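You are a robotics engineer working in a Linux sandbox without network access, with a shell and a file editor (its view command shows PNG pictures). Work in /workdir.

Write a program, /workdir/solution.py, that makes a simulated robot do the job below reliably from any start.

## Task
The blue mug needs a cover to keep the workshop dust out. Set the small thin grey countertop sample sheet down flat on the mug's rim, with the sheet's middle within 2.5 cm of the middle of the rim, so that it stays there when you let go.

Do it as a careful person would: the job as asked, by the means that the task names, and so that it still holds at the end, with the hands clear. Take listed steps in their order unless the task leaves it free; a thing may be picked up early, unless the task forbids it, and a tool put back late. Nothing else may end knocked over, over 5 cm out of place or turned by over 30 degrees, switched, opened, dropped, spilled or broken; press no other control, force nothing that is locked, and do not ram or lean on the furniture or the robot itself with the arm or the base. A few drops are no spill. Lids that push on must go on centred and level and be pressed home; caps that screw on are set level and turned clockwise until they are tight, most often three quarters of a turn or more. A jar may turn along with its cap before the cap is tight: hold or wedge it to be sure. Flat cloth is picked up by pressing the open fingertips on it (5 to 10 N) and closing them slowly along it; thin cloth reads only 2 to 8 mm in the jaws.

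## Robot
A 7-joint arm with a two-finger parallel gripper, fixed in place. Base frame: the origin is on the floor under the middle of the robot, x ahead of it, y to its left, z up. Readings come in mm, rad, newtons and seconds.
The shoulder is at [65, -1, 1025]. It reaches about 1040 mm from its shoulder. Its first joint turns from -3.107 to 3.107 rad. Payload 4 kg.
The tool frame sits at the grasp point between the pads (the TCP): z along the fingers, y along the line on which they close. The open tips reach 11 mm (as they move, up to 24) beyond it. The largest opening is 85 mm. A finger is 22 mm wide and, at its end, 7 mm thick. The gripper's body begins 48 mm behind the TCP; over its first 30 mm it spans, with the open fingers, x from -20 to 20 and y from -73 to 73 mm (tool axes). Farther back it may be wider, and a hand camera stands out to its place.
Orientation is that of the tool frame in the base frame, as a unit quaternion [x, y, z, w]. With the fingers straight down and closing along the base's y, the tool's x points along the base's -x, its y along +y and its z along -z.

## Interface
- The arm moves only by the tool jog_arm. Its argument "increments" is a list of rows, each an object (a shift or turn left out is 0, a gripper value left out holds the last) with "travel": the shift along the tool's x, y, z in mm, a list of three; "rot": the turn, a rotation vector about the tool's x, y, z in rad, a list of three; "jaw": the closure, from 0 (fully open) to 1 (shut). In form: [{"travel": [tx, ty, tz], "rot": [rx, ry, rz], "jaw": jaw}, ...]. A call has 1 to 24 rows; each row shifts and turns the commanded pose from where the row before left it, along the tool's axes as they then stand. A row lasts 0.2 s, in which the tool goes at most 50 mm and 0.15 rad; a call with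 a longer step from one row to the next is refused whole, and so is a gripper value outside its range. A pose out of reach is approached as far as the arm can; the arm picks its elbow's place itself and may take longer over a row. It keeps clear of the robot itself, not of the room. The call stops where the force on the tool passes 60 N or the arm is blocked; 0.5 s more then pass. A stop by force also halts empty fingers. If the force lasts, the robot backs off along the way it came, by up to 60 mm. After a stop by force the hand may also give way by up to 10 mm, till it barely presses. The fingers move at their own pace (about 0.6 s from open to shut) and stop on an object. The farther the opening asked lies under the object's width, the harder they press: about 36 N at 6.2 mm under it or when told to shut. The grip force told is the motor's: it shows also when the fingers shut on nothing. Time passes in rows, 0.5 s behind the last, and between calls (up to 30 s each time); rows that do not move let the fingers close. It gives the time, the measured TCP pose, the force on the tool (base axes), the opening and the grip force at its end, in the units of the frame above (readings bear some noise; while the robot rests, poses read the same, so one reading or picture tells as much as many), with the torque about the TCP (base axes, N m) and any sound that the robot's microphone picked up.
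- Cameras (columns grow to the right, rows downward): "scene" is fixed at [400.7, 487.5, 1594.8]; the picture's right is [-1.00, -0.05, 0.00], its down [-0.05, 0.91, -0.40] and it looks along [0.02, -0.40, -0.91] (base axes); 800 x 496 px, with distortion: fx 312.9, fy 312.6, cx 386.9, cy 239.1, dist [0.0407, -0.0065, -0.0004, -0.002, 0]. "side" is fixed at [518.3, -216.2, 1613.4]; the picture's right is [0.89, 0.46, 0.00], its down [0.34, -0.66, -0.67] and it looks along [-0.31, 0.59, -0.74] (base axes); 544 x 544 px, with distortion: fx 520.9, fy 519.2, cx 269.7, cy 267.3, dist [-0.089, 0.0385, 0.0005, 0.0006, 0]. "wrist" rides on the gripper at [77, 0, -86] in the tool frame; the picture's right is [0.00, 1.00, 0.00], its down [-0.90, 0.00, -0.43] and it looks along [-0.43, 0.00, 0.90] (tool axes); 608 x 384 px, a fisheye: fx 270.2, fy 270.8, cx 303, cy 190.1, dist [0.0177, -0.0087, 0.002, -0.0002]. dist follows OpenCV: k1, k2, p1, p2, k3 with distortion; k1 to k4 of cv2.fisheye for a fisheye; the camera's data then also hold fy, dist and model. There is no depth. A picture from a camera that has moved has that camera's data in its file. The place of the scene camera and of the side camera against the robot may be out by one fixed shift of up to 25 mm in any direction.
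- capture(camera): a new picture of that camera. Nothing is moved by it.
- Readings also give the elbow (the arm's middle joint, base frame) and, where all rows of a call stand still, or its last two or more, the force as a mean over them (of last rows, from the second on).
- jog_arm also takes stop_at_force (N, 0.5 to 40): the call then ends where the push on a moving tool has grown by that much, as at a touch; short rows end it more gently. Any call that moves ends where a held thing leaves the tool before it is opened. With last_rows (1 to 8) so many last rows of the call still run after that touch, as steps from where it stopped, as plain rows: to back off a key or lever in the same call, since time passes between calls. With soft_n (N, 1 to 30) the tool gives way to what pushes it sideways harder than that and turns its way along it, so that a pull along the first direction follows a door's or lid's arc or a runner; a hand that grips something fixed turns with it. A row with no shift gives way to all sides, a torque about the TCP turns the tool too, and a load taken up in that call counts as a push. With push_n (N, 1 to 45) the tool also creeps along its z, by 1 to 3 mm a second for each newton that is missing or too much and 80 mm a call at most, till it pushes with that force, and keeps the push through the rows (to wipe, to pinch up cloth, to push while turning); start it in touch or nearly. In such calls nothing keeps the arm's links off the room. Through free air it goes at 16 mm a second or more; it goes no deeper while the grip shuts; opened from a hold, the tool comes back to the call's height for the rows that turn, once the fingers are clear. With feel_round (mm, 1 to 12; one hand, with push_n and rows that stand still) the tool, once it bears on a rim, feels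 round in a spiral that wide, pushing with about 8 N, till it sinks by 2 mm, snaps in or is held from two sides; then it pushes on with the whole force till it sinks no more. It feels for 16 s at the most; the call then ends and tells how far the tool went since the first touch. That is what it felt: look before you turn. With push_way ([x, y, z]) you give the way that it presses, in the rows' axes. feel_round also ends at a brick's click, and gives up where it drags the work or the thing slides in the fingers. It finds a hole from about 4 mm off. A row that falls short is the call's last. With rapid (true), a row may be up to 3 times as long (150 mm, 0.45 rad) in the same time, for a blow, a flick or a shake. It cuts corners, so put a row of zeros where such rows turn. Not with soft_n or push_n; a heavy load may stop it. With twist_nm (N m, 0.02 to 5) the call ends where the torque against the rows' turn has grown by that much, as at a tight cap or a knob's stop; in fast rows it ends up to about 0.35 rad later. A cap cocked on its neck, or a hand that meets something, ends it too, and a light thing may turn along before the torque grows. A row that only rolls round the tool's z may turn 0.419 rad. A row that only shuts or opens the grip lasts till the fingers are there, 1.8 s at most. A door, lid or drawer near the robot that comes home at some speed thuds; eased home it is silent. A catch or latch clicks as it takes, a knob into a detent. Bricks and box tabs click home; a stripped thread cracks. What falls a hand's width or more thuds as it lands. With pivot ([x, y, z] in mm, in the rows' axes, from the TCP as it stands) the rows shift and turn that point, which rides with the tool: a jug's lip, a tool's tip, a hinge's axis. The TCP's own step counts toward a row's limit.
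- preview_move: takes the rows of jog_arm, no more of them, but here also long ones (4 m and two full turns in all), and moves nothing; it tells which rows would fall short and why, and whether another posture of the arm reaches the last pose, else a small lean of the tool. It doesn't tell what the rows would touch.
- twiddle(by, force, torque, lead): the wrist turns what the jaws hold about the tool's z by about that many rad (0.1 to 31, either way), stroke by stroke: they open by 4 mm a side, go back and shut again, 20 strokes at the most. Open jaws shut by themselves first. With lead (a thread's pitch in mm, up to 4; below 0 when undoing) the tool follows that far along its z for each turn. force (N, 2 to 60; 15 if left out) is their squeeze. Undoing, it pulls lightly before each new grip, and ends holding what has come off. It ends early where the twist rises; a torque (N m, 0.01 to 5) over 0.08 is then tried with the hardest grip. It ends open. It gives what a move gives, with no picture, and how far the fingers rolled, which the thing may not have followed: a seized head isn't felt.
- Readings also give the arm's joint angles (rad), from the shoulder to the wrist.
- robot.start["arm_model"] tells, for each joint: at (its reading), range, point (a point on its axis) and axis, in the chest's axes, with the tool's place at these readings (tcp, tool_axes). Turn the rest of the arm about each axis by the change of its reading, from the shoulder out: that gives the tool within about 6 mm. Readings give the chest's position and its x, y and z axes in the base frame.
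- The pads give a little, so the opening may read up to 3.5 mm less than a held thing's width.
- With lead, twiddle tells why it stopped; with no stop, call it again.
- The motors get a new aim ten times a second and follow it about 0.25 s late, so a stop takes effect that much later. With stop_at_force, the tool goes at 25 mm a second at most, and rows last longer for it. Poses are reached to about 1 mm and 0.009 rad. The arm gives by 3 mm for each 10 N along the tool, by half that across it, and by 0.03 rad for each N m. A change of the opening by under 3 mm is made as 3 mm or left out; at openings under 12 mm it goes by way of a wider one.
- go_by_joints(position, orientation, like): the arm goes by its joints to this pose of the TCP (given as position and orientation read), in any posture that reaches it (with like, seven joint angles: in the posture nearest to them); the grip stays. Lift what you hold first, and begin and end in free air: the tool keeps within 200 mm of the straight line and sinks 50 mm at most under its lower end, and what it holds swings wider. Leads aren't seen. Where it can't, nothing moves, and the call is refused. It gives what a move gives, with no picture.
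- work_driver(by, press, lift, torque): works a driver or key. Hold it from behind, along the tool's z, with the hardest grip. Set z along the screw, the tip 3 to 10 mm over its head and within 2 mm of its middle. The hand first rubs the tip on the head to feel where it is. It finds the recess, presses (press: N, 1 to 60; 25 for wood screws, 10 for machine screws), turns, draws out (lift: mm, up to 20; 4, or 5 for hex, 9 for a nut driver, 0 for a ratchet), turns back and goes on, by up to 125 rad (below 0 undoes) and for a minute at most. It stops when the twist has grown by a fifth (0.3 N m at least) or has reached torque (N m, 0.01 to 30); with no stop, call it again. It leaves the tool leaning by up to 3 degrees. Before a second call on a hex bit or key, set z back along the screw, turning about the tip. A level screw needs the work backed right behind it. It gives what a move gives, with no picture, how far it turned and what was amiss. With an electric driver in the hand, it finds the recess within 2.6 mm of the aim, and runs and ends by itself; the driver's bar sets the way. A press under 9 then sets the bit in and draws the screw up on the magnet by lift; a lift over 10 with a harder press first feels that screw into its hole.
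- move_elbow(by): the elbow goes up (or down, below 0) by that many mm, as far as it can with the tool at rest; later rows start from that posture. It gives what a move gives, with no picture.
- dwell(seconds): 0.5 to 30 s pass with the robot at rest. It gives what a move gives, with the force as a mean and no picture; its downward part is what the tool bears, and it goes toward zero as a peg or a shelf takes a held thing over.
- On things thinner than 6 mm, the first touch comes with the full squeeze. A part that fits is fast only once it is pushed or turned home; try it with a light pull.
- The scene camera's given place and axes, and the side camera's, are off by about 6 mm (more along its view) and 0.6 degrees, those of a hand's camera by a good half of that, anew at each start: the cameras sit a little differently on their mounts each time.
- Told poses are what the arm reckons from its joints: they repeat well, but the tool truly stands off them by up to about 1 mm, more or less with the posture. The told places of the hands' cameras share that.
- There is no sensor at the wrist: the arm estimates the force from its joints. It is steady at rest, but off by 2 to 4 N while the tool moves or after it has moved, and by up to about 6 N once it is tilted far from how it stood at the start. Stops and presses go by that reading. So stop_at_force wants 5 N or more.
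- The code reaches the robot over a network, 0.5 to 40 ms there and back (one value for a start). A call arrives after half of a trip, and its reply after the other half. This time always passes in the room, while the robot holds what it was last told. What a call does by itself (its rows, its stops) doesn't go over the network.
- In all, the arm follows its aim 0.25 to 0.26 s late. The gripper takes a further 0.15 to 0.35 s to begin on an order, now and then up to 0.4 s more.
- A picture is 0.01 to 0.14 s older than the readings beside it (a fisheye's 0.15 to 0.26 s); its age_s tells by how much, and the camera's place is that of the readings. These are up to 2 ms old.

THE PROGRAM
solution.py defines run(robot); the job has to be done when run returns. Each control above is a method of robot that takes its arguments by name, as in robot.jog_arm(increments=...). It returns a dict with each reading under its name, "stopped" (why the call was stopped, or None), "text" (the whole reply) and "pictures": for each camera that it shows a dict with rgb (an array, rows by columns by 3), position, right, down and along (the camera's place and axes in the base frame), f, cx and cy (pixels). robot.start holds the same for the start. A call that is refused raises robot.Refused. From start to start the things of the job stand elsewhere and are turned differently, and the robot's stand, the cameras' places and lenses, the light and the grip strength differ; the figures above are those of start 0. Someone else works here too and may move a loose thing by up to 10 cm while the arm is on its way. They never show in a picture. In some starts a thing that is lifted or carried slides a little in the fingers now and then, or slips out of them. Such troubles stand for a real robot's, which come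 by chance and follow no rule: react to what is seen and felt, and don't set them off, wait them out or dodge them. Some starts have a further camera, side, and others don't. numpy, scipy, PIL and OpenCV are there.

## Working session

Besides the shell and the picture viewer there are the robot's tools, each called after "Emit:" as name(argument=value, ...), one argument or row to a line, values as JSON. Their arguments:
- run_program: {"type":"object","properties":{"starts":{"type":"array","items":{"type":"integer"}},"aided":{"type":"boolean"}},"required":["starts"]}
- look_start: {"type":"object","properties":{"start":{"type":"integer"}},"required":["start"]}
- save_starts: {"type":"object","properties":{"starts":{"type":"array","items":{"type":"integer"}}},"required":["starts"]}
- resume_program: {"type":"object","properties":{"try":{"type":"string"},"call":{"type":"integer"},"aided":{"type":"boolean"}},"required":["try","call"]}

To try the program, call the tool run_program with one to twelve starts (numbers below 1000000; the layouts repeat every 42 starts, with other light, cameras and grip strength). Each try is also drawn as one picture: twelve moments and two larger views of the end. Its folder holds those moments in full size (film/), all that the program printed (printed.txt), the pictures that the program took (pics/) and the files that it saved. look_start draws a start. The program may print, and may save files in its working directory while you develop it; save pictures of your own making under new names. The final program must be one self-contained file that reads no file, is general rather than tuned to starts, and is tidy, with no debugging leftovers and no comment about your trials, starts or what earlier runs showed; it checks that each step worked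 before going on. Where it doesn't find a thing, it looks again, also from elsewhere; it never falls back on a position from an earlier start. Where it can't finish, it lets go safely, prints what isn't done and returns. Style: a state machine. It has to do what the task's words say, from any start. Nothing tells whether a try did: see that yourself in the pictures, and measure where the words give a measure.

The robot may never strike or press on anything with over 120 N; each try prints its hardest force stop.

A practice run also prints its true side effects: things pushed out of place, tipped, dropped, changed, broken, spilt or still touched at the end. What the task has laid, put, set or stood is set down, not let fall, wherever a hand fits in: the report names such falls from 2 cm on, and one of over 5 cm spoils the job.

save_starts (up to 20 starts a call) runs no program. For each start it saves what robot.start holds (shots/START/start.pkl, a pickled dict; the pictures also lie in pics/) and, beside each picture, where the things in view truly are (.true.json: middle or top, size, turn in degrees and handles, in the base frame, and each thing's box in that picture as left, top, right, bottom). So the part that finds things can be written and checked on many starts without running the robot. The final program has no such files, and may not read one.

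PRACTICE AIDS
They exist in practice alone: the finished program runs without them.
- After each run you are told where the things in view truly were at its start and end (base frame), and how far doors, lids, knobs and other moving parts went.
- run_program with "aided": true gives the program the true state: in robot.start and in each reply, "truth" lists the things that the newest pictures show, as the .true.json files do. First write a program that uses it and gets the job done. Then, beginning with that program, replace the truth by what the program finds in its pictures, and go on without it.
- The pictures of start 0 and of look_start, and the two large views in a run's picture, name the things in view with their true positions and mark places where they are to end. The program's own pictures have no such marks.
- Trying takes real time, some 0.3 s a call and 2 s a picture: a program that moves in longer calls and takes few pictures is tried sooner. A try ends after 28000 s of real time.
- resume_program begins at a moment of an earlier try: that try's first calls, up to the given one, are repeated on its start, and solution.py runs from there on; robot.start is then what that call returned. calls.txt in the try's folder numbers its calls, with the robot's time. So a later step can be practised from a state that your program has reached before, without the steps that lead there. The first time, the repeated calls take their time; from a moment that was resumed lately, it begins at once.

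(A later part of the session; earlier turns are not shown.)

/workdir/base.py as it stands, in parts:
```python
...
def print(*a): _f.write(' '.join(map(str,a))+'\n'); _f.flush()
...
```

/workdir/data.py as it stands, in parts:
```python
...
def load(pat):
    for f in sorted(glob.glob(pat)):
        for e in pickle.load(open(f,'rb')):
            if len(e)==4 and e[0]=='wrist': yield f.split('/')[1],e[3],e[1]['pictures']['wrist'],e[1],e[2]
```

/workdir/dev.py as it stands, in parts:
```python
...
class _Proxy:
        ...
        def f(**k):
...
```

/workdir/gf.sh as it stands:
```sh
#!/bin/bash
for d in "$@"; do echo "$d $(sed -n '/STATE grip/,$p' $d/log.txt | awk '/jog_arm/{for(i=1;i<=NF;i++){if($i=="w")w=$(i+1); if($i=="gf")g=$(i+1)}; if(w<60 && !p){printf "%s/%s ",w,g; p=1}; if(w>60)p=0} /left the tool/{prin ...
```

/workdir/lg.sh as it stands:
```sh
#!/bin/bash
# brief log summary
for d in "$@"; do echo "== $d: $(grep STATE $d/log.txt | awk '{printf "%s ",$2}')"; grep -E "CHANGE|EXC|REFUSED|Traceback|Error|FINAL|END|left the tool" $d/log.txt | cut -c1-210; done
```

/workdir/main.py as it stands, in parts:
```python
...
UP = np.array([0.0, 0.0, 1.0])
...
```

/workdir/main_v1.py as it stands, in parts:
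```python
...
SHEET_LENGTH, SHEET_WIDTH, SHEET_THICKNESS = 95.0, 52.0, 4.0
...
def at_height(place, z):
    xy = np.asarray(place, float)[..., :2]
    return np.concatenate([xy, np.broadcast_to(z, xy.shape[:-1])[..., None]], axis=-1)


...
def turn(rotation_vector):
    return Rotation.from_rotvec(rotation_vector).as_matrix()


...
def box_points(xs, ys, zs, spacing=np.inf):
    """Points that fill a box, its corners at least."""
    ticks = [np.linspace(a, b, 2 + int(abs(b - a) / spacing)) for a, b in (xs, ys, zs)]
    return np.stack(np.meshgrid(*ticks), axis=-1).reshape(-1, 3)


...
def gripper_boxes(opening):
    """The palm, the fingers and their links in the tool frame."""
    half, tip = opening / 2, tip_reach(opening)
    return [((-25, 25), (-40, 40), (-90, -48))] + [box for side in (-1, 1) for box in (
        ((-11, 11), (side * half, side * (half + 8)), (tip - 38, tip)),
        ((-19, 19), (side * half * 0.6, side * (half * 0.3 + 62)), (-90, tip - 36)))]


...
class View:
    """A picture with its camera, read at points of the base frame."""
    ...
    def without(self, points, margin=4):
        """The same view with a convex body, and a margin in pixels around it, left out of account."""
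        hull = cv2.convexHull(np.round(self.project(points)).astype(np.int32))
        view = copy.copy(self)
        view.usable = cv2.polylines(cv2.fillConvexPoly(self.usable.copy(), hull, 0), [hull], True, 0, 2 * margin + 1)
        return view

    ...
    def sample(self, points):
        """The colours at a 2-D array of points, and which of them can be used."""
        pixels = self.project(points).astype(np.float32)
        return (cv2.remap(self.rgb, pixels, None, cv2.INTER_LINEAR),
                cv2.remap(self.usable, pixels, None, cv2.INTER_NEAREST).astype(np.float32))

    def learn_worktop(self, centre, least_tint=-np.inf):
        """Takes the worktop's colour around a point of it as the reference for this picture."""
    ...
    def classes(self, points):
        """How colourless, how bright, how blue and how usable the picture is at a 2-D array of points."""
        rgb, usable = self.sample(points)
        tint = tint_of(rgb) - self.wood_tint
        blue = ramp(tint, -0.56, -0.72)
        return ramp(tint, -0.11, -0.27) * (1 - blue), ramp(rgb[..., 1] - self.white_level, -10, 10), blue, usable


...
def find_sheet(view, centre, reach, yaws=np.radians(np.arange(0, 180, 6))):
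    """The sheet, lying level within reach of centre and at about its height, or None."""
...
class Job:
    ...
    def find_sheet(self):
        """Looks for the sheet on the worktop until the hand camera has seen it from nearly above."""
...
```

Emit:
run_program(
  starts=[30,29,20,10,11,12,19,23,31,72],
  aided=true,
)

```text
start 30: the program ran to its end; ended at 167 s after 112 calls; force stops 0; side effects: none; picture: runs/016_start30/film.png
truly, at the start (base frame, mm): countertop sample middle [371.0, 381.0, 891.0], turned -45.0 degrees; mug middle [294.0, 559.0, 936.0], turned 29.0 degrees
truly, at the end (base frame, mm): countertop sample middle [280.0, 548.0, 986.0], turned 29.0 degrees; mug middle [294.0, 559.0, 936.0], turned 29.0 degrees; cut list middle [502.0, 683.0, 889.0], its own corners [[378.0, 695.0, 889.0], [581.0, 587.0, 889.0], [626.0, 671.0, 889.0], [423.0, 779.0, 889.0]], 100% lying open

start 29: the program ran to its end; ended at 78 s after 57 calls; force stops 0; side effects: none; picture: runs/016_start29/film.png
truly, at the start (base frame, mm): countertop sample middle [625.0, 112.0, 891.0], turned -45.0 degrees; mug middle [555.0, 276.0, 936.0], turned -22.0 degrees
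truly, at the end (base frame, mm): countertop sample middle [542.0, 283.0, 986.0], turned 54.0 degrees; mug middle [555.0, 276.0, 936.0], turned -22.0 degrees; cut list middle [537.0, 577.0, 889.0], its own corners [[413.0, 589.0, 889.0], [616.0, 481.0, 889.0], [661.0, 565.0, 889.0], [458.0, 673.0, 889.0]], 100% lying open

start 20: the program ran to its end; ended at 110 s after 74 calls; force stops 0; side effects: none; picture: runs/016_start20/film.png
truly, at the start (base frame, mm): countertop sample middle [602.0, 77.0, 891.0], turned -45.0 degrees; mug middle [228.0, 495.0, 936.0], turned 172.0 degrees
truly, at the end (base frame, mm): countertop sample middle [247.0, 493.0, 986.0], turned 40.0 degrees; mug middle [228.0, 495.0, 936.0], turned 172.0 degrees; cut list middle [573.0, 612.0, 889.0], its own corners [[449.0, 624.0, 889.0], [652.0, 516.0, 889.0], [697.0, 600.0, 889.0], [494.0, 708.0, 889.0]], 100% lying open

start 10: the program ran to its end; ended at 63 s after 46 calls; force stops 0; side effects: none; picture: runs/016_start10/film.png
truly, at the start (base frame, mm): countertop sample middle [539.0, 399.0, 891.0], turned -45.0 degrees; mug middle [489.0, 272.0, 936.0], turned 111.0 degrees
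truly, at the end (base frame, mm): countertop sample middle [497.0, 258.0, 986.0], turned -17.0 degrees; mug middle [489.0, 272.0, 936.0], turned 111.0 degrees; cut list middle [537.0, 648.0, 889.0], its own corners [[413.0, 660.0, 889.0], [616.0, 552.0, 889.0], [661.0, 636.0, 889.0], [458.0, 744.0, 889.0]], 100% lying open

start 11: the program ran to its end; ended at 112 s after 77 calls; force stops 0; side effects: none; picture: runs/016_start11/film.png
truly, at the start (base frame, mm): countertop sample middle [481.0, 335.0, 891.0], turned -45.0 degrees; mug middle [383.0, 519.0, 936.0], turned 51.0 degrees
truly, at the end (base frame, mm): countertop sample middle [368.0, 512.0, 986.0], turned 34.0 degrees; mug middle [384.0, 519.0, 936.0], turned 52.0 degrees; cut list middle [573.0, 613.0, 889.0], its own corners [[449.0, 625.0, 889.0], [652.0, 517.0, 889.0], [696.0, 601.0, 889.0], [493.0, 708.0, 889.0]], 100% lying open

start 12: the program ran to its end; ended at 141 s after 96 calls; force stops 0; side effects: none; picture: runs/016_start12/film.png
truly, at the start (base frame, mm): countertop sample middle [438.0, 429.0, 891.0], turned -45.0 degrees; mug middle [323.0, 387.0, 936.0], turned -179.0 degrees
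truly, at the end (base frame, mm): countertop sample middle [343.0, 389.0, 986.0], turned -77.0 degrees; mug middle [323.0, 387.0, 936.0], turned -179.0 degrees; cut list middle [466.0, 648.0, 889.0], its own corners [[343.0, 660.0, 889.0], [546.0, 552.0, 889.0], [590.0, 636.0, 889.0], [387.0, 744.0, 889.0]], 100% lying open

start 19: the program ran to its end; ended at 88 s after 66 calls; force stops 0; side effects: none; picture: runs/016_start19/film.png
truly, at the start (base frame, mm): countertop sample middle [354.0, 297.0, 891.0], turned -45.0 degrees; mug middle [346.0, 457.0, 936.0], turned -109.0 degrees; cut list middle [467.0, 577.0, 889.0], its own corners [[343.0, 589.0, 889.0], [546.0, 481.0, 889.0], [591.0, 565.0, 889.0], [387.0, 673.0, 889.0]], 100% lying open
truly, at the end (base frame, mm): countertop sample middle [353.0, 471.0, 986.0], turned 5.0 degrees; mug middle [346.0, 457.0, 936.0], turned -109.0 degrees; cut list middle [467.0, 577.0, 889.0], its own corners [[343.0, 589.0, 889.0], [546.0, 481.0, 889.0], [591.0, 565.0, 889.0], [387.0, 673.0, 889.0]], 100% lying open

start 23: the program ran to its end; ended at 65 s after 49 calls; force stops 0; side effects: none; picture: runs/016_start23/film.png
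truly, at the start (base frame, mm): countertop sample middle [323.0, 479.0, 891.0], turned -45.0 degrees; mug middle [495.0, 345.0, 936.0], turned -57.0 degrees
truly, at the end (base frame, mm): countertop sample middle [486.0, 362.0, 986.0], turned -127.0 degrees; mug middle [495.0, 345.0, 936.0], turned -57.0 degrees; cut list middle [466.0, 648.0, 889.0], its own corners [[343.0, 660.0, 889.0], [546.0, 552.0, 889.0], [590.0, 636.0, 889.0], [387.0, 744.0, 889.0]], 100% lying open

start 31: the program ran to its end; ended at 60 s after 47 calls; force stops 0; side effects: none; picture: runs/016_start31/film.png
truly, at the start (base frame, mm): countertop sample middle [405.0, 200.0, 891.0], turned -45.0 degrees; mug middle [282.0, 390.0, 936.0], turned -69.0 degrees
truly, at the end (base frame, mm): countertop sample middle [278.0, 406.0, 986.0], turned 31.0 degrees; mug middle [282.0, 390.0, 936.0], turned -69.0 degrees; cut list middle [502.0, 612.0, 889.0], its own corners [[378.0, 624.0, 889.0], [581.0, 516.0, 889.0], [626.0, 600.0, 889.0], [423.0, 708.0, 889.0]], 100% lying open

start 72: the program ran to its end; ended at 99 s after 74 calls; force stops 0; side effects: none; picture: runs/016_start72/film.png
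truly, at the start (base frame, mm): countertop sample middle [371.0, 381.0, 891.0], turned -45.0 degrees; mug middle [294.0, 559.0, 936.0], turned 29.0 degrees
truly, at the end (base frame, mm): countertop sample middle [281.0, 549.0, 986.0], turned 17.0 degrees; mug middle [294.0, 559.0, 936.0], turned 29.0 degrees; cut list middle [502.0, 683.0, 889.0], its own corners [[378.0, 695.0, 889.0], [581.0, 587.0, 889.0], [626.0, 671.0, 889.0], [423.0, 779.0, 889.0]], 100% lying open
```

```bash
cd /workdir; ./lg.sh runs/016_*; ./gf.sh runs/016_*
```

```text
== runs/016_start10: find_mug find_sheet approach grip carry set_down check 
FINAL [1.2, 3.7, 986.0] tilt 0
END t 63.4 cpu 4.9
== runs/016_start11: find_mug find_sheet approach grip carry recover find_mug find_sheet approach grip carry set_down recover find_mug check 
   #31 jog_arm 5  t 50.3 p [465.8, 346.8, 1008.8] F [1.2, -0.7, -0.7] w 38.0 gf 0.1 j [0.93, 0.57, 0.41, 1.22, -0.22, 1.38, -1.32] STOP stopped in row 5: the held thing left the tool; th
   EXC Slipped ['carry:815', 'carry_to:809', 'reach:458']
   #66 jog_arm 11 {'stop_at_force': 5.0} t 103.0 p [356.6, 496.3, 1011.4] F [0.8, -2.8, 4.0] w 34.4 gf 0.4 j [1.04, 0.68, 0.03, 1.0, -0.02, 1.46, -0.44] STOP stopped in row 8: the held thing left the tool; th
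   EXC Slipped ['set_down:840', 'feel_down:477', 'glide:438']
   CHANGE cou [373.0, 503.0, 996.0] 33.0 -> [368.0, 512.0, 986.0] 34.0 tilt 0
FINAL [-4.3, 8.0, 986.0] tilt 0
END t 111.6 cpu 9.9
== runs/016_start12: find_mug find_sheet approach drag recover find_mug find_sheet approach grip recover find_mug find_sheet approach grip carry set_down check 
   CHANGE cou [438.0, 429.0, 891.0] -45.0 -> [498.0, 428.0, 891.0] -45.0 tilt 0
   EXC Slipped ['grip:803', 'move:448', 'glide:438']
FINAL [1.0, 1.7, 986.0] tilt 0
END t 140.8 cpu 13.0
== runs/016_start19: find_mug find_sheet approach recover find_mug find_sheet approach grip carry set_down check 
   CHANGE cou [354.0, 297.0, 891.0] -45.0 -> [379.0, 207.0, 891.0] -45.0 tilt 0
FINAL [0.8, -4.0, 986.0] tilt 0
END t 87.8 cpu 9.1
== runs/016_start20: find_mug find_sheet approach grip recover find_mug find_sheet approach grip carry set_down check 
   #30 jog_arm 2  t 48.2 p [590.3, 94.1, 922.2] F [-0.5, -1.7, -0.9] w 38.4 gf 0.1 j [0.51, 0.69, 0.6, 1.37, -0.39, 1.2, -0.66] STOP stopped in row 2: the held thing left the tool; th
   EXC Slipped ['grip:803', 'move:448', 'glide:438']
FINAL [0.2, 0.6, 986.0] tilt 0
END t 109.8 cpu 8.8
== runs/016_start23: find_mug find_sheet approach grip carry set_down check 
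FINAL [1.3, 1.1, 986.0] tilt 0
END t 65.3 cpu 5.4
== runs/016_start29: find_mug find_sheet approach approach grip carry set_down check 
   CHANGE cou [625.0, 112.0, 891.0] -45.0 -> [677.0, 181.0, 891.0] -45.0 tilt 0
FINAL [4.6, -0.1, 986.0] tilt 0
END t 78.2 cpu 6.1
== runs/016_start30: find_mug find_sheet approach approach approach grip carry recover find_mug find_sheet approach grip carry recover find_mug find_sheet approach grip carry set_down check 
   CHANGE cou [371.0, 381.0, 891.0] -45.0 -> [419.0, 301.0, 891.0] -46.0 tilt 0
   #44 jog_arm 11  t 67.3 p [384.8, 345.0, 1017.4] F [0.9, -0.7, 1.0] w 38.3 gf 0.1 j [1.07, 0.43, 0.39, 1.43, -0.16, 1.32, -1.21] STOP stopped in row 3: the held thing left the tool; th
   EXC Slipped ['carry:821', 'carry_to:809', 'reach:458']
   CHANGE cou [420.0, 300.0, 891.0] -45.0 -> [417.0, 304.0, 891.0] -44.0 tilt 0
   #70 jog_arm 5  t 107.5 p [402.9, 317.1, 1019.8] F [-0.5, -0.5, 0.5] w 38.3 gf 0.0 j [0.95, 0.4, 0.31, 1.45, -0.13, 1.31, -1.39] STOP stopped in row 5: the held thing left the tool; th
   EXC Slipped ['carry:815', 'carry_to:809', 'reach:458']
FINAL [2.6, -1.8, 986.0] tilt 0
END t 167.2 cpu 13.8
== runs/016_start31: find_mug find_sheet approach grip carry set_down check 
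FINAL [2.8, -1.7, 986.0] tilt 0
END t 60.4 cpu 4.9
== runs/016_start72: find_mug find_sheet approach approach grip carry set_down carry set_down check 
   CHANGE cou [371.0, 381.0, 891.0] -45.0 -> [320.0, 412.0, 891.0] -45.0 tilt 0
FINAL [3.6, -0.8, 986.0] tilt 0
END t 99.0 cpu 6.6
runs/016_start10 52.4/25.3 x24.0 z18.8 T0 x24.1 z21.2 T3 x24.2 z21.4 T3 x23.6 z20.4 T2 
runs/016_start11 52.0/23.2 x18.5 z18.7 T0 LOST(38.0z1.2) 52.0/22.7 x17.6 z18.8 T0 x17.0 z18.4 T0 x17.3 z22.2 T5 LOST(34.4z1011.4) 
runs/016_start12 51.8/27.8 x20.0 z18.6 T0 52.5/27.6 x20.2 z18.7 T0 x20.4 z20.5 T4 x20.7 z20.1 T4 x20.2 z19.9 T2 
runs/016_start19 51.9/40.7 x19.4 z18.7 T0 x20.0 z18.9 T0 x19.7 z18.4 T0 x19.7 z18.9 T0 
runs/016_start20 52.0/34.0 x20.3 z19.3 T0 LOST(38.4z-0.5) 52.4/34.8 x19.9 z19.4 T0 x19.2 z19.0 T0 x19.5 z19.1 T0 x19.8 z19.4 T0 
runs/016_start23 52.5/29.9 x23.2 z18.9 T0 x23.3 z20.6 T4 x23.2 z21.4 T3 x23.6 z20.3 T3 
runs/016_start29 51.9/25.2 x17.5 z19.2 T0 x16.4 z19.4 T0 x17.1 z18.8 T0 x16.8 z19.1 T0 
runs/016_start30 52.0/42.5 x19.2 z19.0 T0 LOST(38.3z0.9) 52.0/42.4 x20.2 z18.8 T0 LOST(38.3z-0.5) 52.0/42.9 x19.4 z19.0 T0 x19.3 z19.3 T0 x18.9 z19.2 T0 x18.5 z19.3 T0 
runs/016_start31 52.2/44.1 x21.5 z18.4 T0 x22.0 z18.9 T1 x21.6 z18.0 T1 x21.6 z18.8 T1 
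runs/016_start72 52.6/30.3 x-26.4 z19.7 T0 x-26.5 z19.9 T0 x-26.6 z19.6 T1 x-26.5 z20.1 T0 x-26.4 z20.2 T0 x-27.1 z19.6 T0 x-27.4 z19.7 T0 x-26.6 z19.7 T1 x-26.0 z20.2 T0 
```

```bash
cd /workdir && cat > hold_ev.py <<'E'
import pickle, glob, sys, time
from main_v1 import *
def outline():
    a = np.linspace(-0.9, 0.9, 12); b = np.linspace(-0.8, 0.8, 6)
    pts = [(x, s) for x in a for s in (-1, 1)] + [(s, y) for y in b for s in (-1, 1)]
    pts = np.array(pts); out = np.trunc(pts)
    return at_height(pts * [SHEET_LENGTH / 2, SHEET_WIDTH / 2], 0.0), at_height(out, 0.0)
def fit(view, position, axes, guess):
    edge, outward = outline()
    grid = np.stack(np.meshgrid(*[np.arange(-2, 3)] * 4), axis=-1).reshape(-1, 4) * [2, 1, 3, 0.1]
    for scale in (1, 0.7, 0.5, 0.35, 0.25, 0.15, 0.1):
        c = guess + scale * grid
        R = axes @ turn(-c[:, 3:] * [0, 1, 0])
        P = [(position + c[:, :3] @ axes.T)[:, None] + (edge + s * max(2.5 * scale, 0.7) * outward) @ R.transpose(0, 2, 1) for s in (-1, 1)]
        (i, ui), (o, uo) = view.sample(P[0]), view.sample(P[1])
        d = np.sum(np.log((i + 20) / (o + 20)) ** 2, axis=-1)
        grey = view.classes(P[0])[0]
        u = ui * uo
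        sc = np.sum(u * grey * d / (d + 0.1), axis=1) / (u.sum(axis=1) + 2)
        guess = c[np.argmax(sc)]
    return guess, sc.max()
def mkview(rep, last):
    pos = np.array(last['position']); ax = Rotation.from_quat(last['orientation']).as_matrix()
    v = View(rep['pictures']['wrist'])
    for box in gripper_boxes(last['width']): v = v.without(pos + box_points(*box, 20) @ ax.T)
    return v, pos, ax
if __name__ == '__main__':
  E = []
  for d in sorted(glob.glob('runs/01[3-6]_*')):
    L = [e for e in pickle.load(open(d + '/log.pkl', 'rb')) if e[0] == 'wrist']
    out = []; g = None; wt = -9
    for k, (_, rep, last, st) in enumerate(L):
        if st in ('find_mug', 'find_sheet') and k > 1:
            v, _, _ = mkview(rep, last); v.learn_worktop(at_height(v.origin, 889), wt - .04); wt = max(wt, v.wood_tint)
        if not (last['gripper_force'] > 5 and abs(last['width'] - 52) < 3): g = None; continue
        v, pos, ax = mkview(rep, last); v.learn_worktop(at_height(v.origin, 889), wt - .04)
        t = [t for t in rep['truth'] if t['name'].startswith('cou')]
        if not t: continue
        t = t[0]
        if g is None:
            v0, _, _ = mkview(L[k - 1][1], L[k - 1][2]); v0.learn_worktop(at_height(v0.origin, 889), wt - .04)
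            s = find_sheet(v0, np.array(t['centre'], float), 40)
            p0 = np.arcsin(ax[2, 0])
            g, sc = fit(v, pos, ax, np.r_[ax.T @ (s.centre - pos), p0]); g0 = g; m0 = ax.T @ (np.array(t['centre']) - pos)
            out.append('| p0 %.1f sc%.2f' % (np.degrees(g[3] - p0), sc))
        else:
            t0 = time.time(); g, sc = fit(v, pos, ax, g); dt = time.time() - t0
            m = ax.T @ (np.array(t['centre']) - pos)
            out.append('%.1f(T%d) dz%.1f(%.1f) %.2f' % (np.degrees(g[3] - g0[3]), t['tilt'], (g - g0)[2], (m - m0)[2], sc))
            E.append((abs(np.degrees(g[3] - g0[3])) - t['tilt'], sc))
    print(d[5:], '  '.join(out)[:170])
  E = np.array(E); print(E[:, 0].mean(), E[:, 0].std(), np.abs(E[:, 0]).max(), E[:, 1].min(), dt)
E
python3 hold_ev.py
```

```text
013_start0 | p0 -1.1 sc0.48  0.6(T0) dz-0.5(-0.2) 0.70  8.9(T1) dz-5.4(0.5) 0.61  0.9(T1) dz0.6(0.6) 0.64
013_start10 | p0 0.9 sc0.47  2.0(T3) dz1.7(1.6) 0.67  2.6(T3) dz2.4(1.7) 0.59  1.1(T2) dz1.2(1.7) 0.62
013_start12 | p0 0.6 sc0.49  3.7(T4) dz1.9(1.9) 0.58  8.6(T9) dz4.8(5.2) 0.51
013_start14 | p0 0.3 sc0.53  4.6(T3) dz2.4(2.2) 0.61  2.9(T3) dz0.8(1.7) 0.64  2.9(T2) dz1.5(1.4) 0.64
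013_start2 | p0 1.7 sc0.50  -2.0(T0) dz1.5(-0.8) 0.57  -2.6(T0) dz1.1(-0.2) 0.59  -2.3(T0) dz1.1(0.0) 0.62
013_start28 | p0 0.6 sc0.51  0.0(T0) dz-0.2(0.2) 0.62  -1.4(T0) dz-1.7(-0.2) 0.47  -0.3(T0) dz-0.4(0.2) 0.57
013_start3 | p0 0.0 sc0.52  0.0(T0) dz0.1(-0.2) 0.68  -0.9(T0) dz0.0(-0.2) 0.55  -0.6(T0) dz0.1(0.2) 0.64
013_start32 | p0 9.5 sc0.49  -0.9(T0) dz-0.2(-0.1) 0.54  -9.2(T0) dz3.9(0.2) 0.59  -9.7(T0) dz3.6(0.3) 0.66
013_start39 | p0 0.9 sc0.50  -0.3(T0) dz-0.6(0.5) 0.66  -0.3(T0) dz-0.6(0.2) 0.65  -0.9(T0) dz-1.2(0.4) 0.67
013_start5 | p0 1.1 sc0.47  0.0(T0) dz0.0(-0.4) 0.66  -0.3(T0) dz-0.3(0.5) 0.64  -0.9(T0) dz0.0(0.3) 0.69
013_start6 | p0 -2.0 sc0.46  5.7(T4) dz0.0(1.2) 0.54  2.9(T4) dz1.5(0.6) 0.50  2.6(T0) dz-1.6(0.0) 0.52
013_start7 | p0 -0.9 sc0.54  0.0(T0) dz0.0(-0.7) 0.67  1.4(T0) dz-1.6(-0.6) 0.62  3.2(T0) dz-1.8(-0.1) 0.61
014_start10 | p0 0.9 sc0.47  | p0 1.4 sc0.58  -1.1(T0) dz-0.6(0.4) 0.69  -0.9(T0) dz-0.9(0.0) 0.60  -0.9(T0) dz-1.4(0.2) 0.63
014_start11 | p0 0.3 sc0.56  2.9(T3) dz1.5(1.2) 0.70  6.6(T7) dz4.8(4.4) 0.65
014_start12 | p0 0.0 sc0.47  2.3(T2) dz1.0(1.1) 0.62  2.6(T2) dz1.6(1.8) 0.54  -0.6(T0) dz-0.2(0.4) 0.62
014_start14 | p0 0.6 sc0.53  0.0(T0) dz-0.3(0.2) 0.58  0.0(T0) dz0.1(-0.1) 0.56  0.0(T0) dz0.1(0.0) 0.62
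014_start4 | p0 0.0 sc0.58  0.9(T0) dz0.0(0.4) 0.66  0.3(T0) dz-0.3(0.3) 0.62  9.2(T0) dz-4.5(0.0) 0.58
014_start6 | p0 18.0 sc0.62  11.2(T0) dz-6.9(-0.2) 0.51  -5.2(T0) dz4.6(0.3) 0.56  -8.0(T0) dz5.7(0.1) 0.58  4.9(T0) dz-2.7(-0.4) 0.52  -2.3(T0) dz1.9(0.1) 0.54  -6.3(T0) dz5.4(0.1)
014_start8 | p0 -0.6 sc0.53  12.9(T0) dz-3.4(0.7) 0.52  0.9(T0) dz0.3(0.7) 0.64  0.6(T0) dz0.9(0.4) 0.68
014_start9 | p0 1.7 sc0.43  -0.6(T0) dz-0.4(0.3) 0.54  -0.3(T0) dz-1.0(0.5) 0.54  -3.4(T0) dz-3.4(-0.0) 0.56
015_start18 | p0 0.9 sc0.57  11.7(T0) dz-6.6(-0.1) 0.49  -0.3(T0) dz-0.3(0.3) 0.67  -0.9(T0) dz-0.9(0.2) 0.68
015_start19 | p0 0.0 sc0.53  2.3(T3) dz2.2(1.6) 0.64  2.9(T3) dz2.2(1.1) 0.61  -0.6(T0) dz0.4(0.1) 0.68
015_start20 | p0 0.0 sc0.50  | p0 0.0 sc0.47  0.0(T1) dz0.4(-0.1) 0.62  0.0(T0) dz0.6(0.5) 0.64  -0.6(T0) dz-0.3(0.2) 0.66
015_start21 | p0 0.9 sc0.55  -1.1(T0) dz-0.9(-0.2) 0.69  -0.6(T0) dz-0.7(-0.4) 0.65  -1.1(T0) dz-1.2(0.0) 0.68
015_start22 | p0 -0.6 sc0.43  1.1(T1) dz0.3(-0.7) 0.51  11.7(T0) dz-5.8(-0.4) 0.50  1.4(T0) dz0.4(0.1) 0.56
015_start23 | p0 0.9 sc0.58  1.7(T2) dz1.6(1.1) 0.69  2.3(T3) dz1.6(1.3) 0.66  0.6(T2) dz0.8(1.4) 0.66
015_start24 | p0 0.0 sc0.53  0.9(T0) dz0.9(0.5) 0.63  -0.3(T0) dz0.1(0.5) 0.60  0.3(T0) dz0.0(0.1) 0.63
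015_start25 | p0 0.0 sc0.52  1.1(T0) dz1.2(-0.5) 0.56  -0.3(T0) dz-0.3(-0.9) 0.55  0.3(T0) dz0.4(-0.3) 0.58
015_start26 | p0 0.0 sc0.52  0.3(T0) dz0.6(-0.1) 0.63  -2.6(T0) dz-2.7(-0.5) 0.59  -0.3(T0) dz0.1(0.3) 0.63
015_start29 | p0 4.9 sc0.63  | p0 1.1 sc0.61  -0.9(T0) dz-0.9(0.5) 0.69  -0.3(T0) dz-0.3(0.3) 0.72  -0.6(T0) dz-0.7(0.1) 0.77
015_start30 | p0 1.1 sc0.56  | p0 10.6 sc0.41  | p0 0.6 sc0.55  | p0 0.0 sc0.58  0.0(T1) dz0.1(-0.4) 0.71  0.3(T0) dz0.3(0.4) 0.67  0.3(T0) dz0.6(0.2) 0.66
015_start31 | p0 -6.3 sc0.41  9.5(T3) dz9.4(1.8) 0.61  8.9(T3) dz9.0(1.8) 0.61  8.3(T3) dz8.7(1.3) 0.65
016_start10 | p0 0.0 sc0.49  3.2(T3) dz1.2(2.4) 0.67  3.2(T3) dz1.8(2.6) 0.60  2.9(T2) dz1.5(1.6) 0.60
016_start11 | p0 2.6 sc0.56  | p0 0.3 sc0.57  0.9(T0) dz0.6(-0.5) 0.70  4.3(T5) dz3.6(3.3) 0.66
016_start12 | p0 0.6 sc0.51  | p0 0.6 sc0.50  3.4(T4) dz2.1(1.8) 0.58  4.3(T4) dz2.4(1.4) 0.47  1.4(T2) dz0.9(1.3) 0.57
016_start19 | p0 0.0 sc0.55  0.0(T0) dz0.1(0.2) 0.66  -0.6(T0) dz-0.0(-0.3) 0.63  0.0(T0) dz-0.0(0.2) 0.66
016_start20 | p0 0.0 sc0.50  | p0 0.0 sc0.46  -0.6(T0) dz-0.3(-0.3) 0.58  -0.3(T0) dz0.0(-0.3) 0.62  0.3(T0) dz0.3(-0.0) 0.65
016_start23 | p0 1.1 sc0.53  2.6(T4) dz1.8(1.8) 0.70  3.4(T3) dz2.3(2.5) 0.65  2.0(T3) dz1.4(1.4) 0.66
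016_start29 | p0 9.2 sc0.43  -9.2(T0) dz3.0(0.2) 0.68  -9.2(T0) dz3.3(-0.4) 0.68  -9.5(T0) dz2.5(-0.1) 0.72
016_start30 | p0 0.0 sc0.56  | p0 0.0 sc0.53  | p0 0.0 sc0.55  0.0(T0) dz0.0(0.3) 0.68  0.0(T0) dz-0.1(0.2) 0.63  -0.6(T0) dz-0.3(0.3) 0.64
016_start31 | p0 0.3 sc0.51  14.0(T1) dz-9.2(0.6) 0.50  14.9(T1) dz-7.8(-0.3) 0.54  16.9(T1) dz-11.4(0.5) 0.49
016_start72 | p0 3.2 sc0.54  -0.3(T0) dz0.4(0.2) 0.52  14.0(T1) dz-9.3(-0.1) 0.53  16.6(T0) dz-11.7(0.4) 0.47  34.1(T0) dz-22.2(0.4) 0.45  31.8(T0) dz-21.8(-0.2) 0.55  33.2(T0) dz-21
3.2192434406891413 6.695957290845263 34.09098881028397 0.4541149139404297 0.019882678985595703
```

```bash
cd /workdir && cat > hold_ev2.py <<'E'
import pickle, glob, sys, time
from hold_ev import *
GAP = float(sys.argv[1]) if len(sys.argv) > 1 else 0.8
K = float(sys.argv[2]) if len(sys.argv) > 2 else 0.1
def best(view, position, axes, mids, pitches):
    edge, outward = outline()
    R = (axes @ turn(np.outer(-pitches, [0, 1, 0]))).transpose(0, 2, 1)
    P = [(position + mids @ axes.T)[:, None] + (edge + s * GAP * outward) @ R for s in (-1, 1)]
    (i, ui), (o, uo) = view.sample(P[0]), view.sample(P[1])
    d = np.sum(np.log((i + 20) / (o + 20)) ** 2, axis=-1)
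    u = ui * uo
    sc = np.sum(u * view.classes(P[0])[0] * d / (d + K), axis=1) / (u.sum(axis=1) + 2)
    k = np.argmax(sc); return mids[k], pitches[k], sc[k]
E = []
for d in sorted(glob.glob('runs/01[3-6]_*')):
    L = [e for e in pickle.load(open(d + '/log.pkl', 'rb')) if e[0] == 'wrist']
    out = []; g = None; wt = -9
    for k, (_, rep, last, st) in enumerate(L):
        if st in ('find_mug', 'find_sheet') and k > 1:
            v, _, _ = mkview(rep, last); v.learn_worktop(at_height(v.origin, 889), wt - .04); wt = max(wt, v.wood_tint)
        if not (last['gripper_force'] > 5 and abs(last['width'] - 52) < 3): g = None; continue
        v, pos, ax = mkview(rep, last); v.learn_worktop(at_height(v.origin, 889), wt - .04)
        t = [t for t in rep['truth'] if t['name'].startswith('cou')]
        if not t: continue
        t = t[0]
        if g is None:
            v0, _, _ = mkview(L[k - 1][1], L[k - 1][2]); v0.learn_worktop(at_height(v0.origin, 889), wt - .04)
            s = find_sheet(v0, np.array(t['centre'], float), 40)
            p0 = np.arcsin(ax[2, 0]); g = ax.T @ (s.centre - pos)
            mids = g + box_points((-4, 4), (-5, 5), (-6, 6), 0.7)
            m0, _, sc = best(v, pos, ax, mids, np.full(len(mids), p0)); tm0 = ax.T @ (np.array(t['centre']) - pos)
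            ahead = tm0[0] - (0 if abs(p0) < .05 else -11 * np.sign(p0))
            out.append('| %s %.2f' % (np.round(m0 - g).astype(int).tolist(), sc))
            pivot = m0 - turn([0, -p0, 0]) @ [ahead, 0, 0]
        else:
            t0 = time.time()
            pit, sl = [a.ravel() for a in np.meshgrid(p0 + np.radians(np.arange(-40, 40, .7)), ahead + np.arange(-8, 8.1, .5))]
            mids = pivot + sl[:, None] * np.stack([np.cos(pit), 0 * pit, np.sin(pit)], -1)
            m, p, sc = best(v, pos, ax, mids, pit); dt = time.time() - t0
            out.append('%.1f(T%d) %.2f' % (np.degrees(p - p0), t['tilt'], sc))
            E.append((abs(np.degrees(p - p0)) - t['tilt'], sc))
    if len(sys.argv) < 2: print(d[5:], '  '.join(out)[:150])
E = np.array(E); print(E[:, 0].mean(), E[:, 0].std(), np.abs(E[:, 0]).max(), E[:, 1].min(), dt)
E
python3 hold_ev2.py
```

```text
013_start0 | [1, 1, -1] 0.48  0.6(T0) 0.57  -0.1(T1) 0.63  0.6(T1) 0.49
013_start10 | [0, -2, -1] 0.47  3.4(T3) 0.61  3.4(T3) 0.54  1.3(T2) 0.58
013_start12 | [0, -3, 1] 0.51  4.1(T4) 0.58  9.7(T9) 0.42
013_start14 | [0, -2, 1] 0.55  3.4(T3) 0.60  3.4(T3) 0.65  2.0(T2) 0.63
013_start2 | [0, 0, -3] 0.52  0.6(T0) 0.54  0.6(T0) 0.56  0.6(T0) 0.63
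013_start28 | [0, 2, 0] 0.51  -0.1(T0) 0.53  0.6(T0) 0.48  -0.1(T0) 0.58
013_start3 | [0, 2, 1] 0.55  -0.1(T0) 0.68  -0.1(T0) 0.56  -0.1(T0) 0.65
013_start32 | [1, 2, -1] 0.52  -0.1(T0) 0.43  -0.1(T0) 0.56  1.3(T0) 0.45
013_start39 | [1, -2, 1] 0.50  0.6(T0) 0.64  0.6(T0) 0.59  -0.1(T0) 0.68
013_start5 | [2, 5, -1] 0.47  0.6(T0) 0.65  -0.1(T0) 0.62  -0.1(T0) 0.60
013_start6 | [1, -2, -6] 0.46  2.7(T4) 0.54  2.0(T4) 0.48  -2.2(T0) 0.53
013_start7 | [1, -2, -6] 0.52  -1.5(T0) 0.64  -2.2(T0) 0.61  -0.8(T0) 0.55
014_start10 | [1, -2, -1] 0.50  | [-1, -2, 2] 0.57  1.3(T0) 0.70  0.6(T0) 0.61  1.3(T0) 0.60
014_start11 | [1, 0, 0] 0.57  3.4(T3) 0.67  12.5(T7) 0.59
014_start12 | [0, -4, 1] 0.50  2.0(T2) 0.64  2.0(T2) 0.56  -0.1(T0) 0.63
014_start14 | [1, -2, 0] 0.55  1.3(T0) 0.56  -0.1(T0) 0.56  0.6(T0) 0.65
014_start4 | [0, 0, 0] 0.58  0.6(T0) 0.64  -0.1(T0) 0.60  -0.1(T0) 0.59
014_start6 | [-1, -4, -1] 0.60  -0.1(T0) 0.55  2.0(T0) 0.57  -0.8(T0) 0.59  -1.5(T0) 0.56  -1.5(T0) 0.57  -0.1(T0) 0.59
014_start8 | [1, -4, 1] 0.56  -0.1(T0) 0.66  -0.1(T0) 0.65  -0.8(T0) 0.65
014_start9 | [-1, -5, 1] 0.46  -0.1(T0) 0.54  2.0(T0) 0.55  0.6(T0) 0.58
015_start18 | [0, -2, 0] 0.56  0.6(T0) 0.62  1.3(T0) 0.65  1.3(T0) 0.65
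015_start19 | [-1, 0, 1] 0.55  1.3(T3) 0.53  0.6(T3) 0.46  -0.8(T0) 0.54
015_start20 | [1, 0, 0] 0.52  | [1, -3, 0] 0.50  -0.1(T1) 0.63  -0.1(T0) 0.64  -0.1(T0) 0.67
015_start21 | [1, -2, 1] 0.56  -0.1(T0) 0.68  0.6(T0) 0.65  0.6(T0) 0.69
015_start22 | [-1, -3, 1] 0.45  1.3(T1) 0.32  0.6(T0) 0.41  0.6(T0) 0.43
015_start23 | [1, -2, 1] 0.57  2.7(T2) 0.60  2.0(T3) 0.62  0.6(T2) 0.64
015_start24 | [0, 1, 0] 0.53  -0.1(T0) 0.52  -0.8(T0) 0.58  -0.8(T0) 0.57
015_start25 | [1, -3, 0] 0.55  0.6(T0) 0.42  -0.8(T0) 0.47  -0.1(T0) 0.47
015_start26 | [1, 2, 0] 0.54  -0.1(T0) 0.64  -0.1(T0) 0.57  -0.8(T0) 0.63
015_start29 | [0, 0, -1] 0.62  | [-1, 0, 2] 0.61  -0.1(T0) 0.61  0.6(T0) 0.70  0.6(T0) 0.75
015_start30 | [1, -1, 0] 0.56  | [-1, 0, 0] 0.53  | [0, 0, 1] 0.53  | [0, 1, 0] 0.59  0.6(T1) 0.70  0.6(T0) 0.68  -0.1(T0) 0.68
015_start31 | [1, 0, 1] 0.49  3.4(T3) 0.62  3.4(T3) 0.60  2.0(T3) 0.66
016_start10 | [-1, -2, 2] 0.49  4.1(T3) 0.66  3.4(T3) 0.59  2.7(T2) 0.57
016_start11 | [1, 0, 0] 0.56  | [1, 0, -2] 0.54  0.6(T0) 0.67  9.0(T5) 0.52
016_start12 | [0, -4, 1] 0.53  | [1, -3, 1] 0.52  3.4(T4) 0.48  3.4(T4) 0.48  1.3(T2) 0.52
016_start19 | [1, 0, -1] 0.55  -0.1(T0) 0.62  -0.1(T0) 0.61  -0.1(T0) 0.66
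016_start20 | [1, -3, -1] 0.50  | [1, -3, 0] 0.48  -0.1(T0) 0.59  -0.8(T0) 0.64  -0.1(T0) 0.65
016_start23 | [0, -3, 1] 0.52  1.3(T4) 0.54  2.7(T3) 0.59  2.0(T3) 0.61
016_start29 | [1, 1, -1] 0.50  -0.1(T0) 0.67  -0.1(T0) 0.65  -0.1(T0) 0.66
016_start30 | [1, 0, 0] 0.58  | [0, 0, 1] 0.55  | [1, 0, 0] 0.55  -0.1(T0) 0.68  -0.1(T0) 0.63  -0.1(T0) 0.64
016_start31 | [1, 2, 0] 0.51  -0.8(T1) 0.37  -0.1(T1) 0.61  0.6(T1) 0.54
016_start72 | [-1, -1, -1] 0.54  4.1(T0) 0.55  10.4(T1) 0.55  6.2(T0) 0.47  4.8(T0) 0.47  5.5(T0) 0.56  7.6(T0) 0.55  6.2(T1) 0.50  3.4(T0) 0.48
0.6564885496183479 1.6739631283909815 9.400000000000205 0.3225336968898773 0.02866649627685547
```

```bash
cd /workdir && python3 - <<'E'
s=open('hold_ev2.py').read()
s=s.replace("""            pit, sl = [a.ravel() for a in np.meshgrid(p0 + np.radians(np.arange(-40, 40, .7)), ahead + np.arange(-8, 8.1, .5))]
            mids = pivot + sl[:, None] * np.stack([np.cos(pit), 0 * pit, np.sin(pit)], -1)
""","""            pit, sl, dz = [a.ravel() for a in np.meshgrid(p0 + np.sign(ahead) * np.radians(np.arange(0, 40, .7)), ahead + np.arange(-6, 6.1, .5), np.arange(0, 3.1, .75))]
            mids = pivot + sl[:, None] * np.stack([np.cos(pit), 0 * pit, np.sin(pit)], -1) + dz[:, None] * UP
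""").replace("out.append('%.1f(T%d) %.2f' % (np.degrees(p - p0), t['tilt'], sc))","out.append('%.1f(T%d) %.2f' % (np.degrees(p - p0), t['tilt'], sc)); bad |= abs(abs(np.degrees(p - p0)) - t['tilt']) > 1.6 or t['tilt'] > 4")
s=s.replace("out = []; g = None","out = []; bad = False; g = None").replace("if len(sys.argv) < 2: print","if len(sys.argv) < 2 and bad: print")
open('hold_ev3.py','w').write(s)
E
python3 hold_ev3.py; python3 hold_ev3.py 0.6 0.3 & python3 hold_ev3.py 1.0 0.3; wait; python3 hold_ev3.py 0.6 0.1 & python3 hold_ev3.py 0.8 1.0; wait
```

```text
013_start12 | [0, -3, 1] 0.51  4.2(T4) 0.58  8.4(T9) 0.52
013_start32 | [1, 2, -1] 0.52  0.0(T0) 0.43  0.0(T0) 0.55  2.8(T0) 0.48
013_start6 | [1, -2, -6] 0.46  2.1(T4) 0.55  0.7(T4) 0.49  0.0(T0) 0.50
014_start11 | [1, 0, 0] 0.57  3.5(T3) 0.70  7.7(T7) 0.65
015_start19 | [-1, 0, 1] 0.55  1.4(T3) 0.53  0.7(T3) 0.46  0.0(T0) 0.53
015_start22 | [-1, -3, 1] 0.45  2.8(T1) 0.35  0.7(T0) 0.41  0.0(T0) 0.43
015_start25 | [1, -3, 0] 0.55  2.1(T0) 0.47  0.0(T0) 0.47  0.0(T0) 0.47
016_start11 | [1, 0, 0] 0.56  | [1, 0, -2] 0.54  0.0(T0) 0.67  4.9(T5) 0.59
016_start23 | [0, -3, 1] 0.52  4.2(T4) 0.68  5.6(T3) 0.66  4.2(T3) 0.67
016_start31 | [1, 2, 0] 0.51  2.8(T1) 0.41  0.0(T1) 0.61  0.7(T1) 0.54
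016_start72 | [-1, -1, -1] 0.54  -2.8(T0) 0.54  0.0(T1) 0.53  -0.7(T0) 0.46  -1.4(T0) 0.46  0.0(T0) 0.56  0.0(T0) 0.55  0.0(T1) 0.49  -0.7(T0) 0.48
0.2633587786259541 0.8610490767077517 3.3000000000000007 0.3507477939128876 0.046150922775268555
0.43969465648854944 1.1292556076354134 4.8999999999999995 0.23576824367046356 0.04719948768615723
0.43969465648854944 1.133034794565744 4.199999999999999 0.15322363376617432 0.04914593696594238
0.3381679389312976 1.0105895804137257 4.0 0.2849963307380676 0.05646252632141113
0.5038167938931296 1.1983069851075974 4.199999999999999 0.08568602055311203 0.058274269104003906
```

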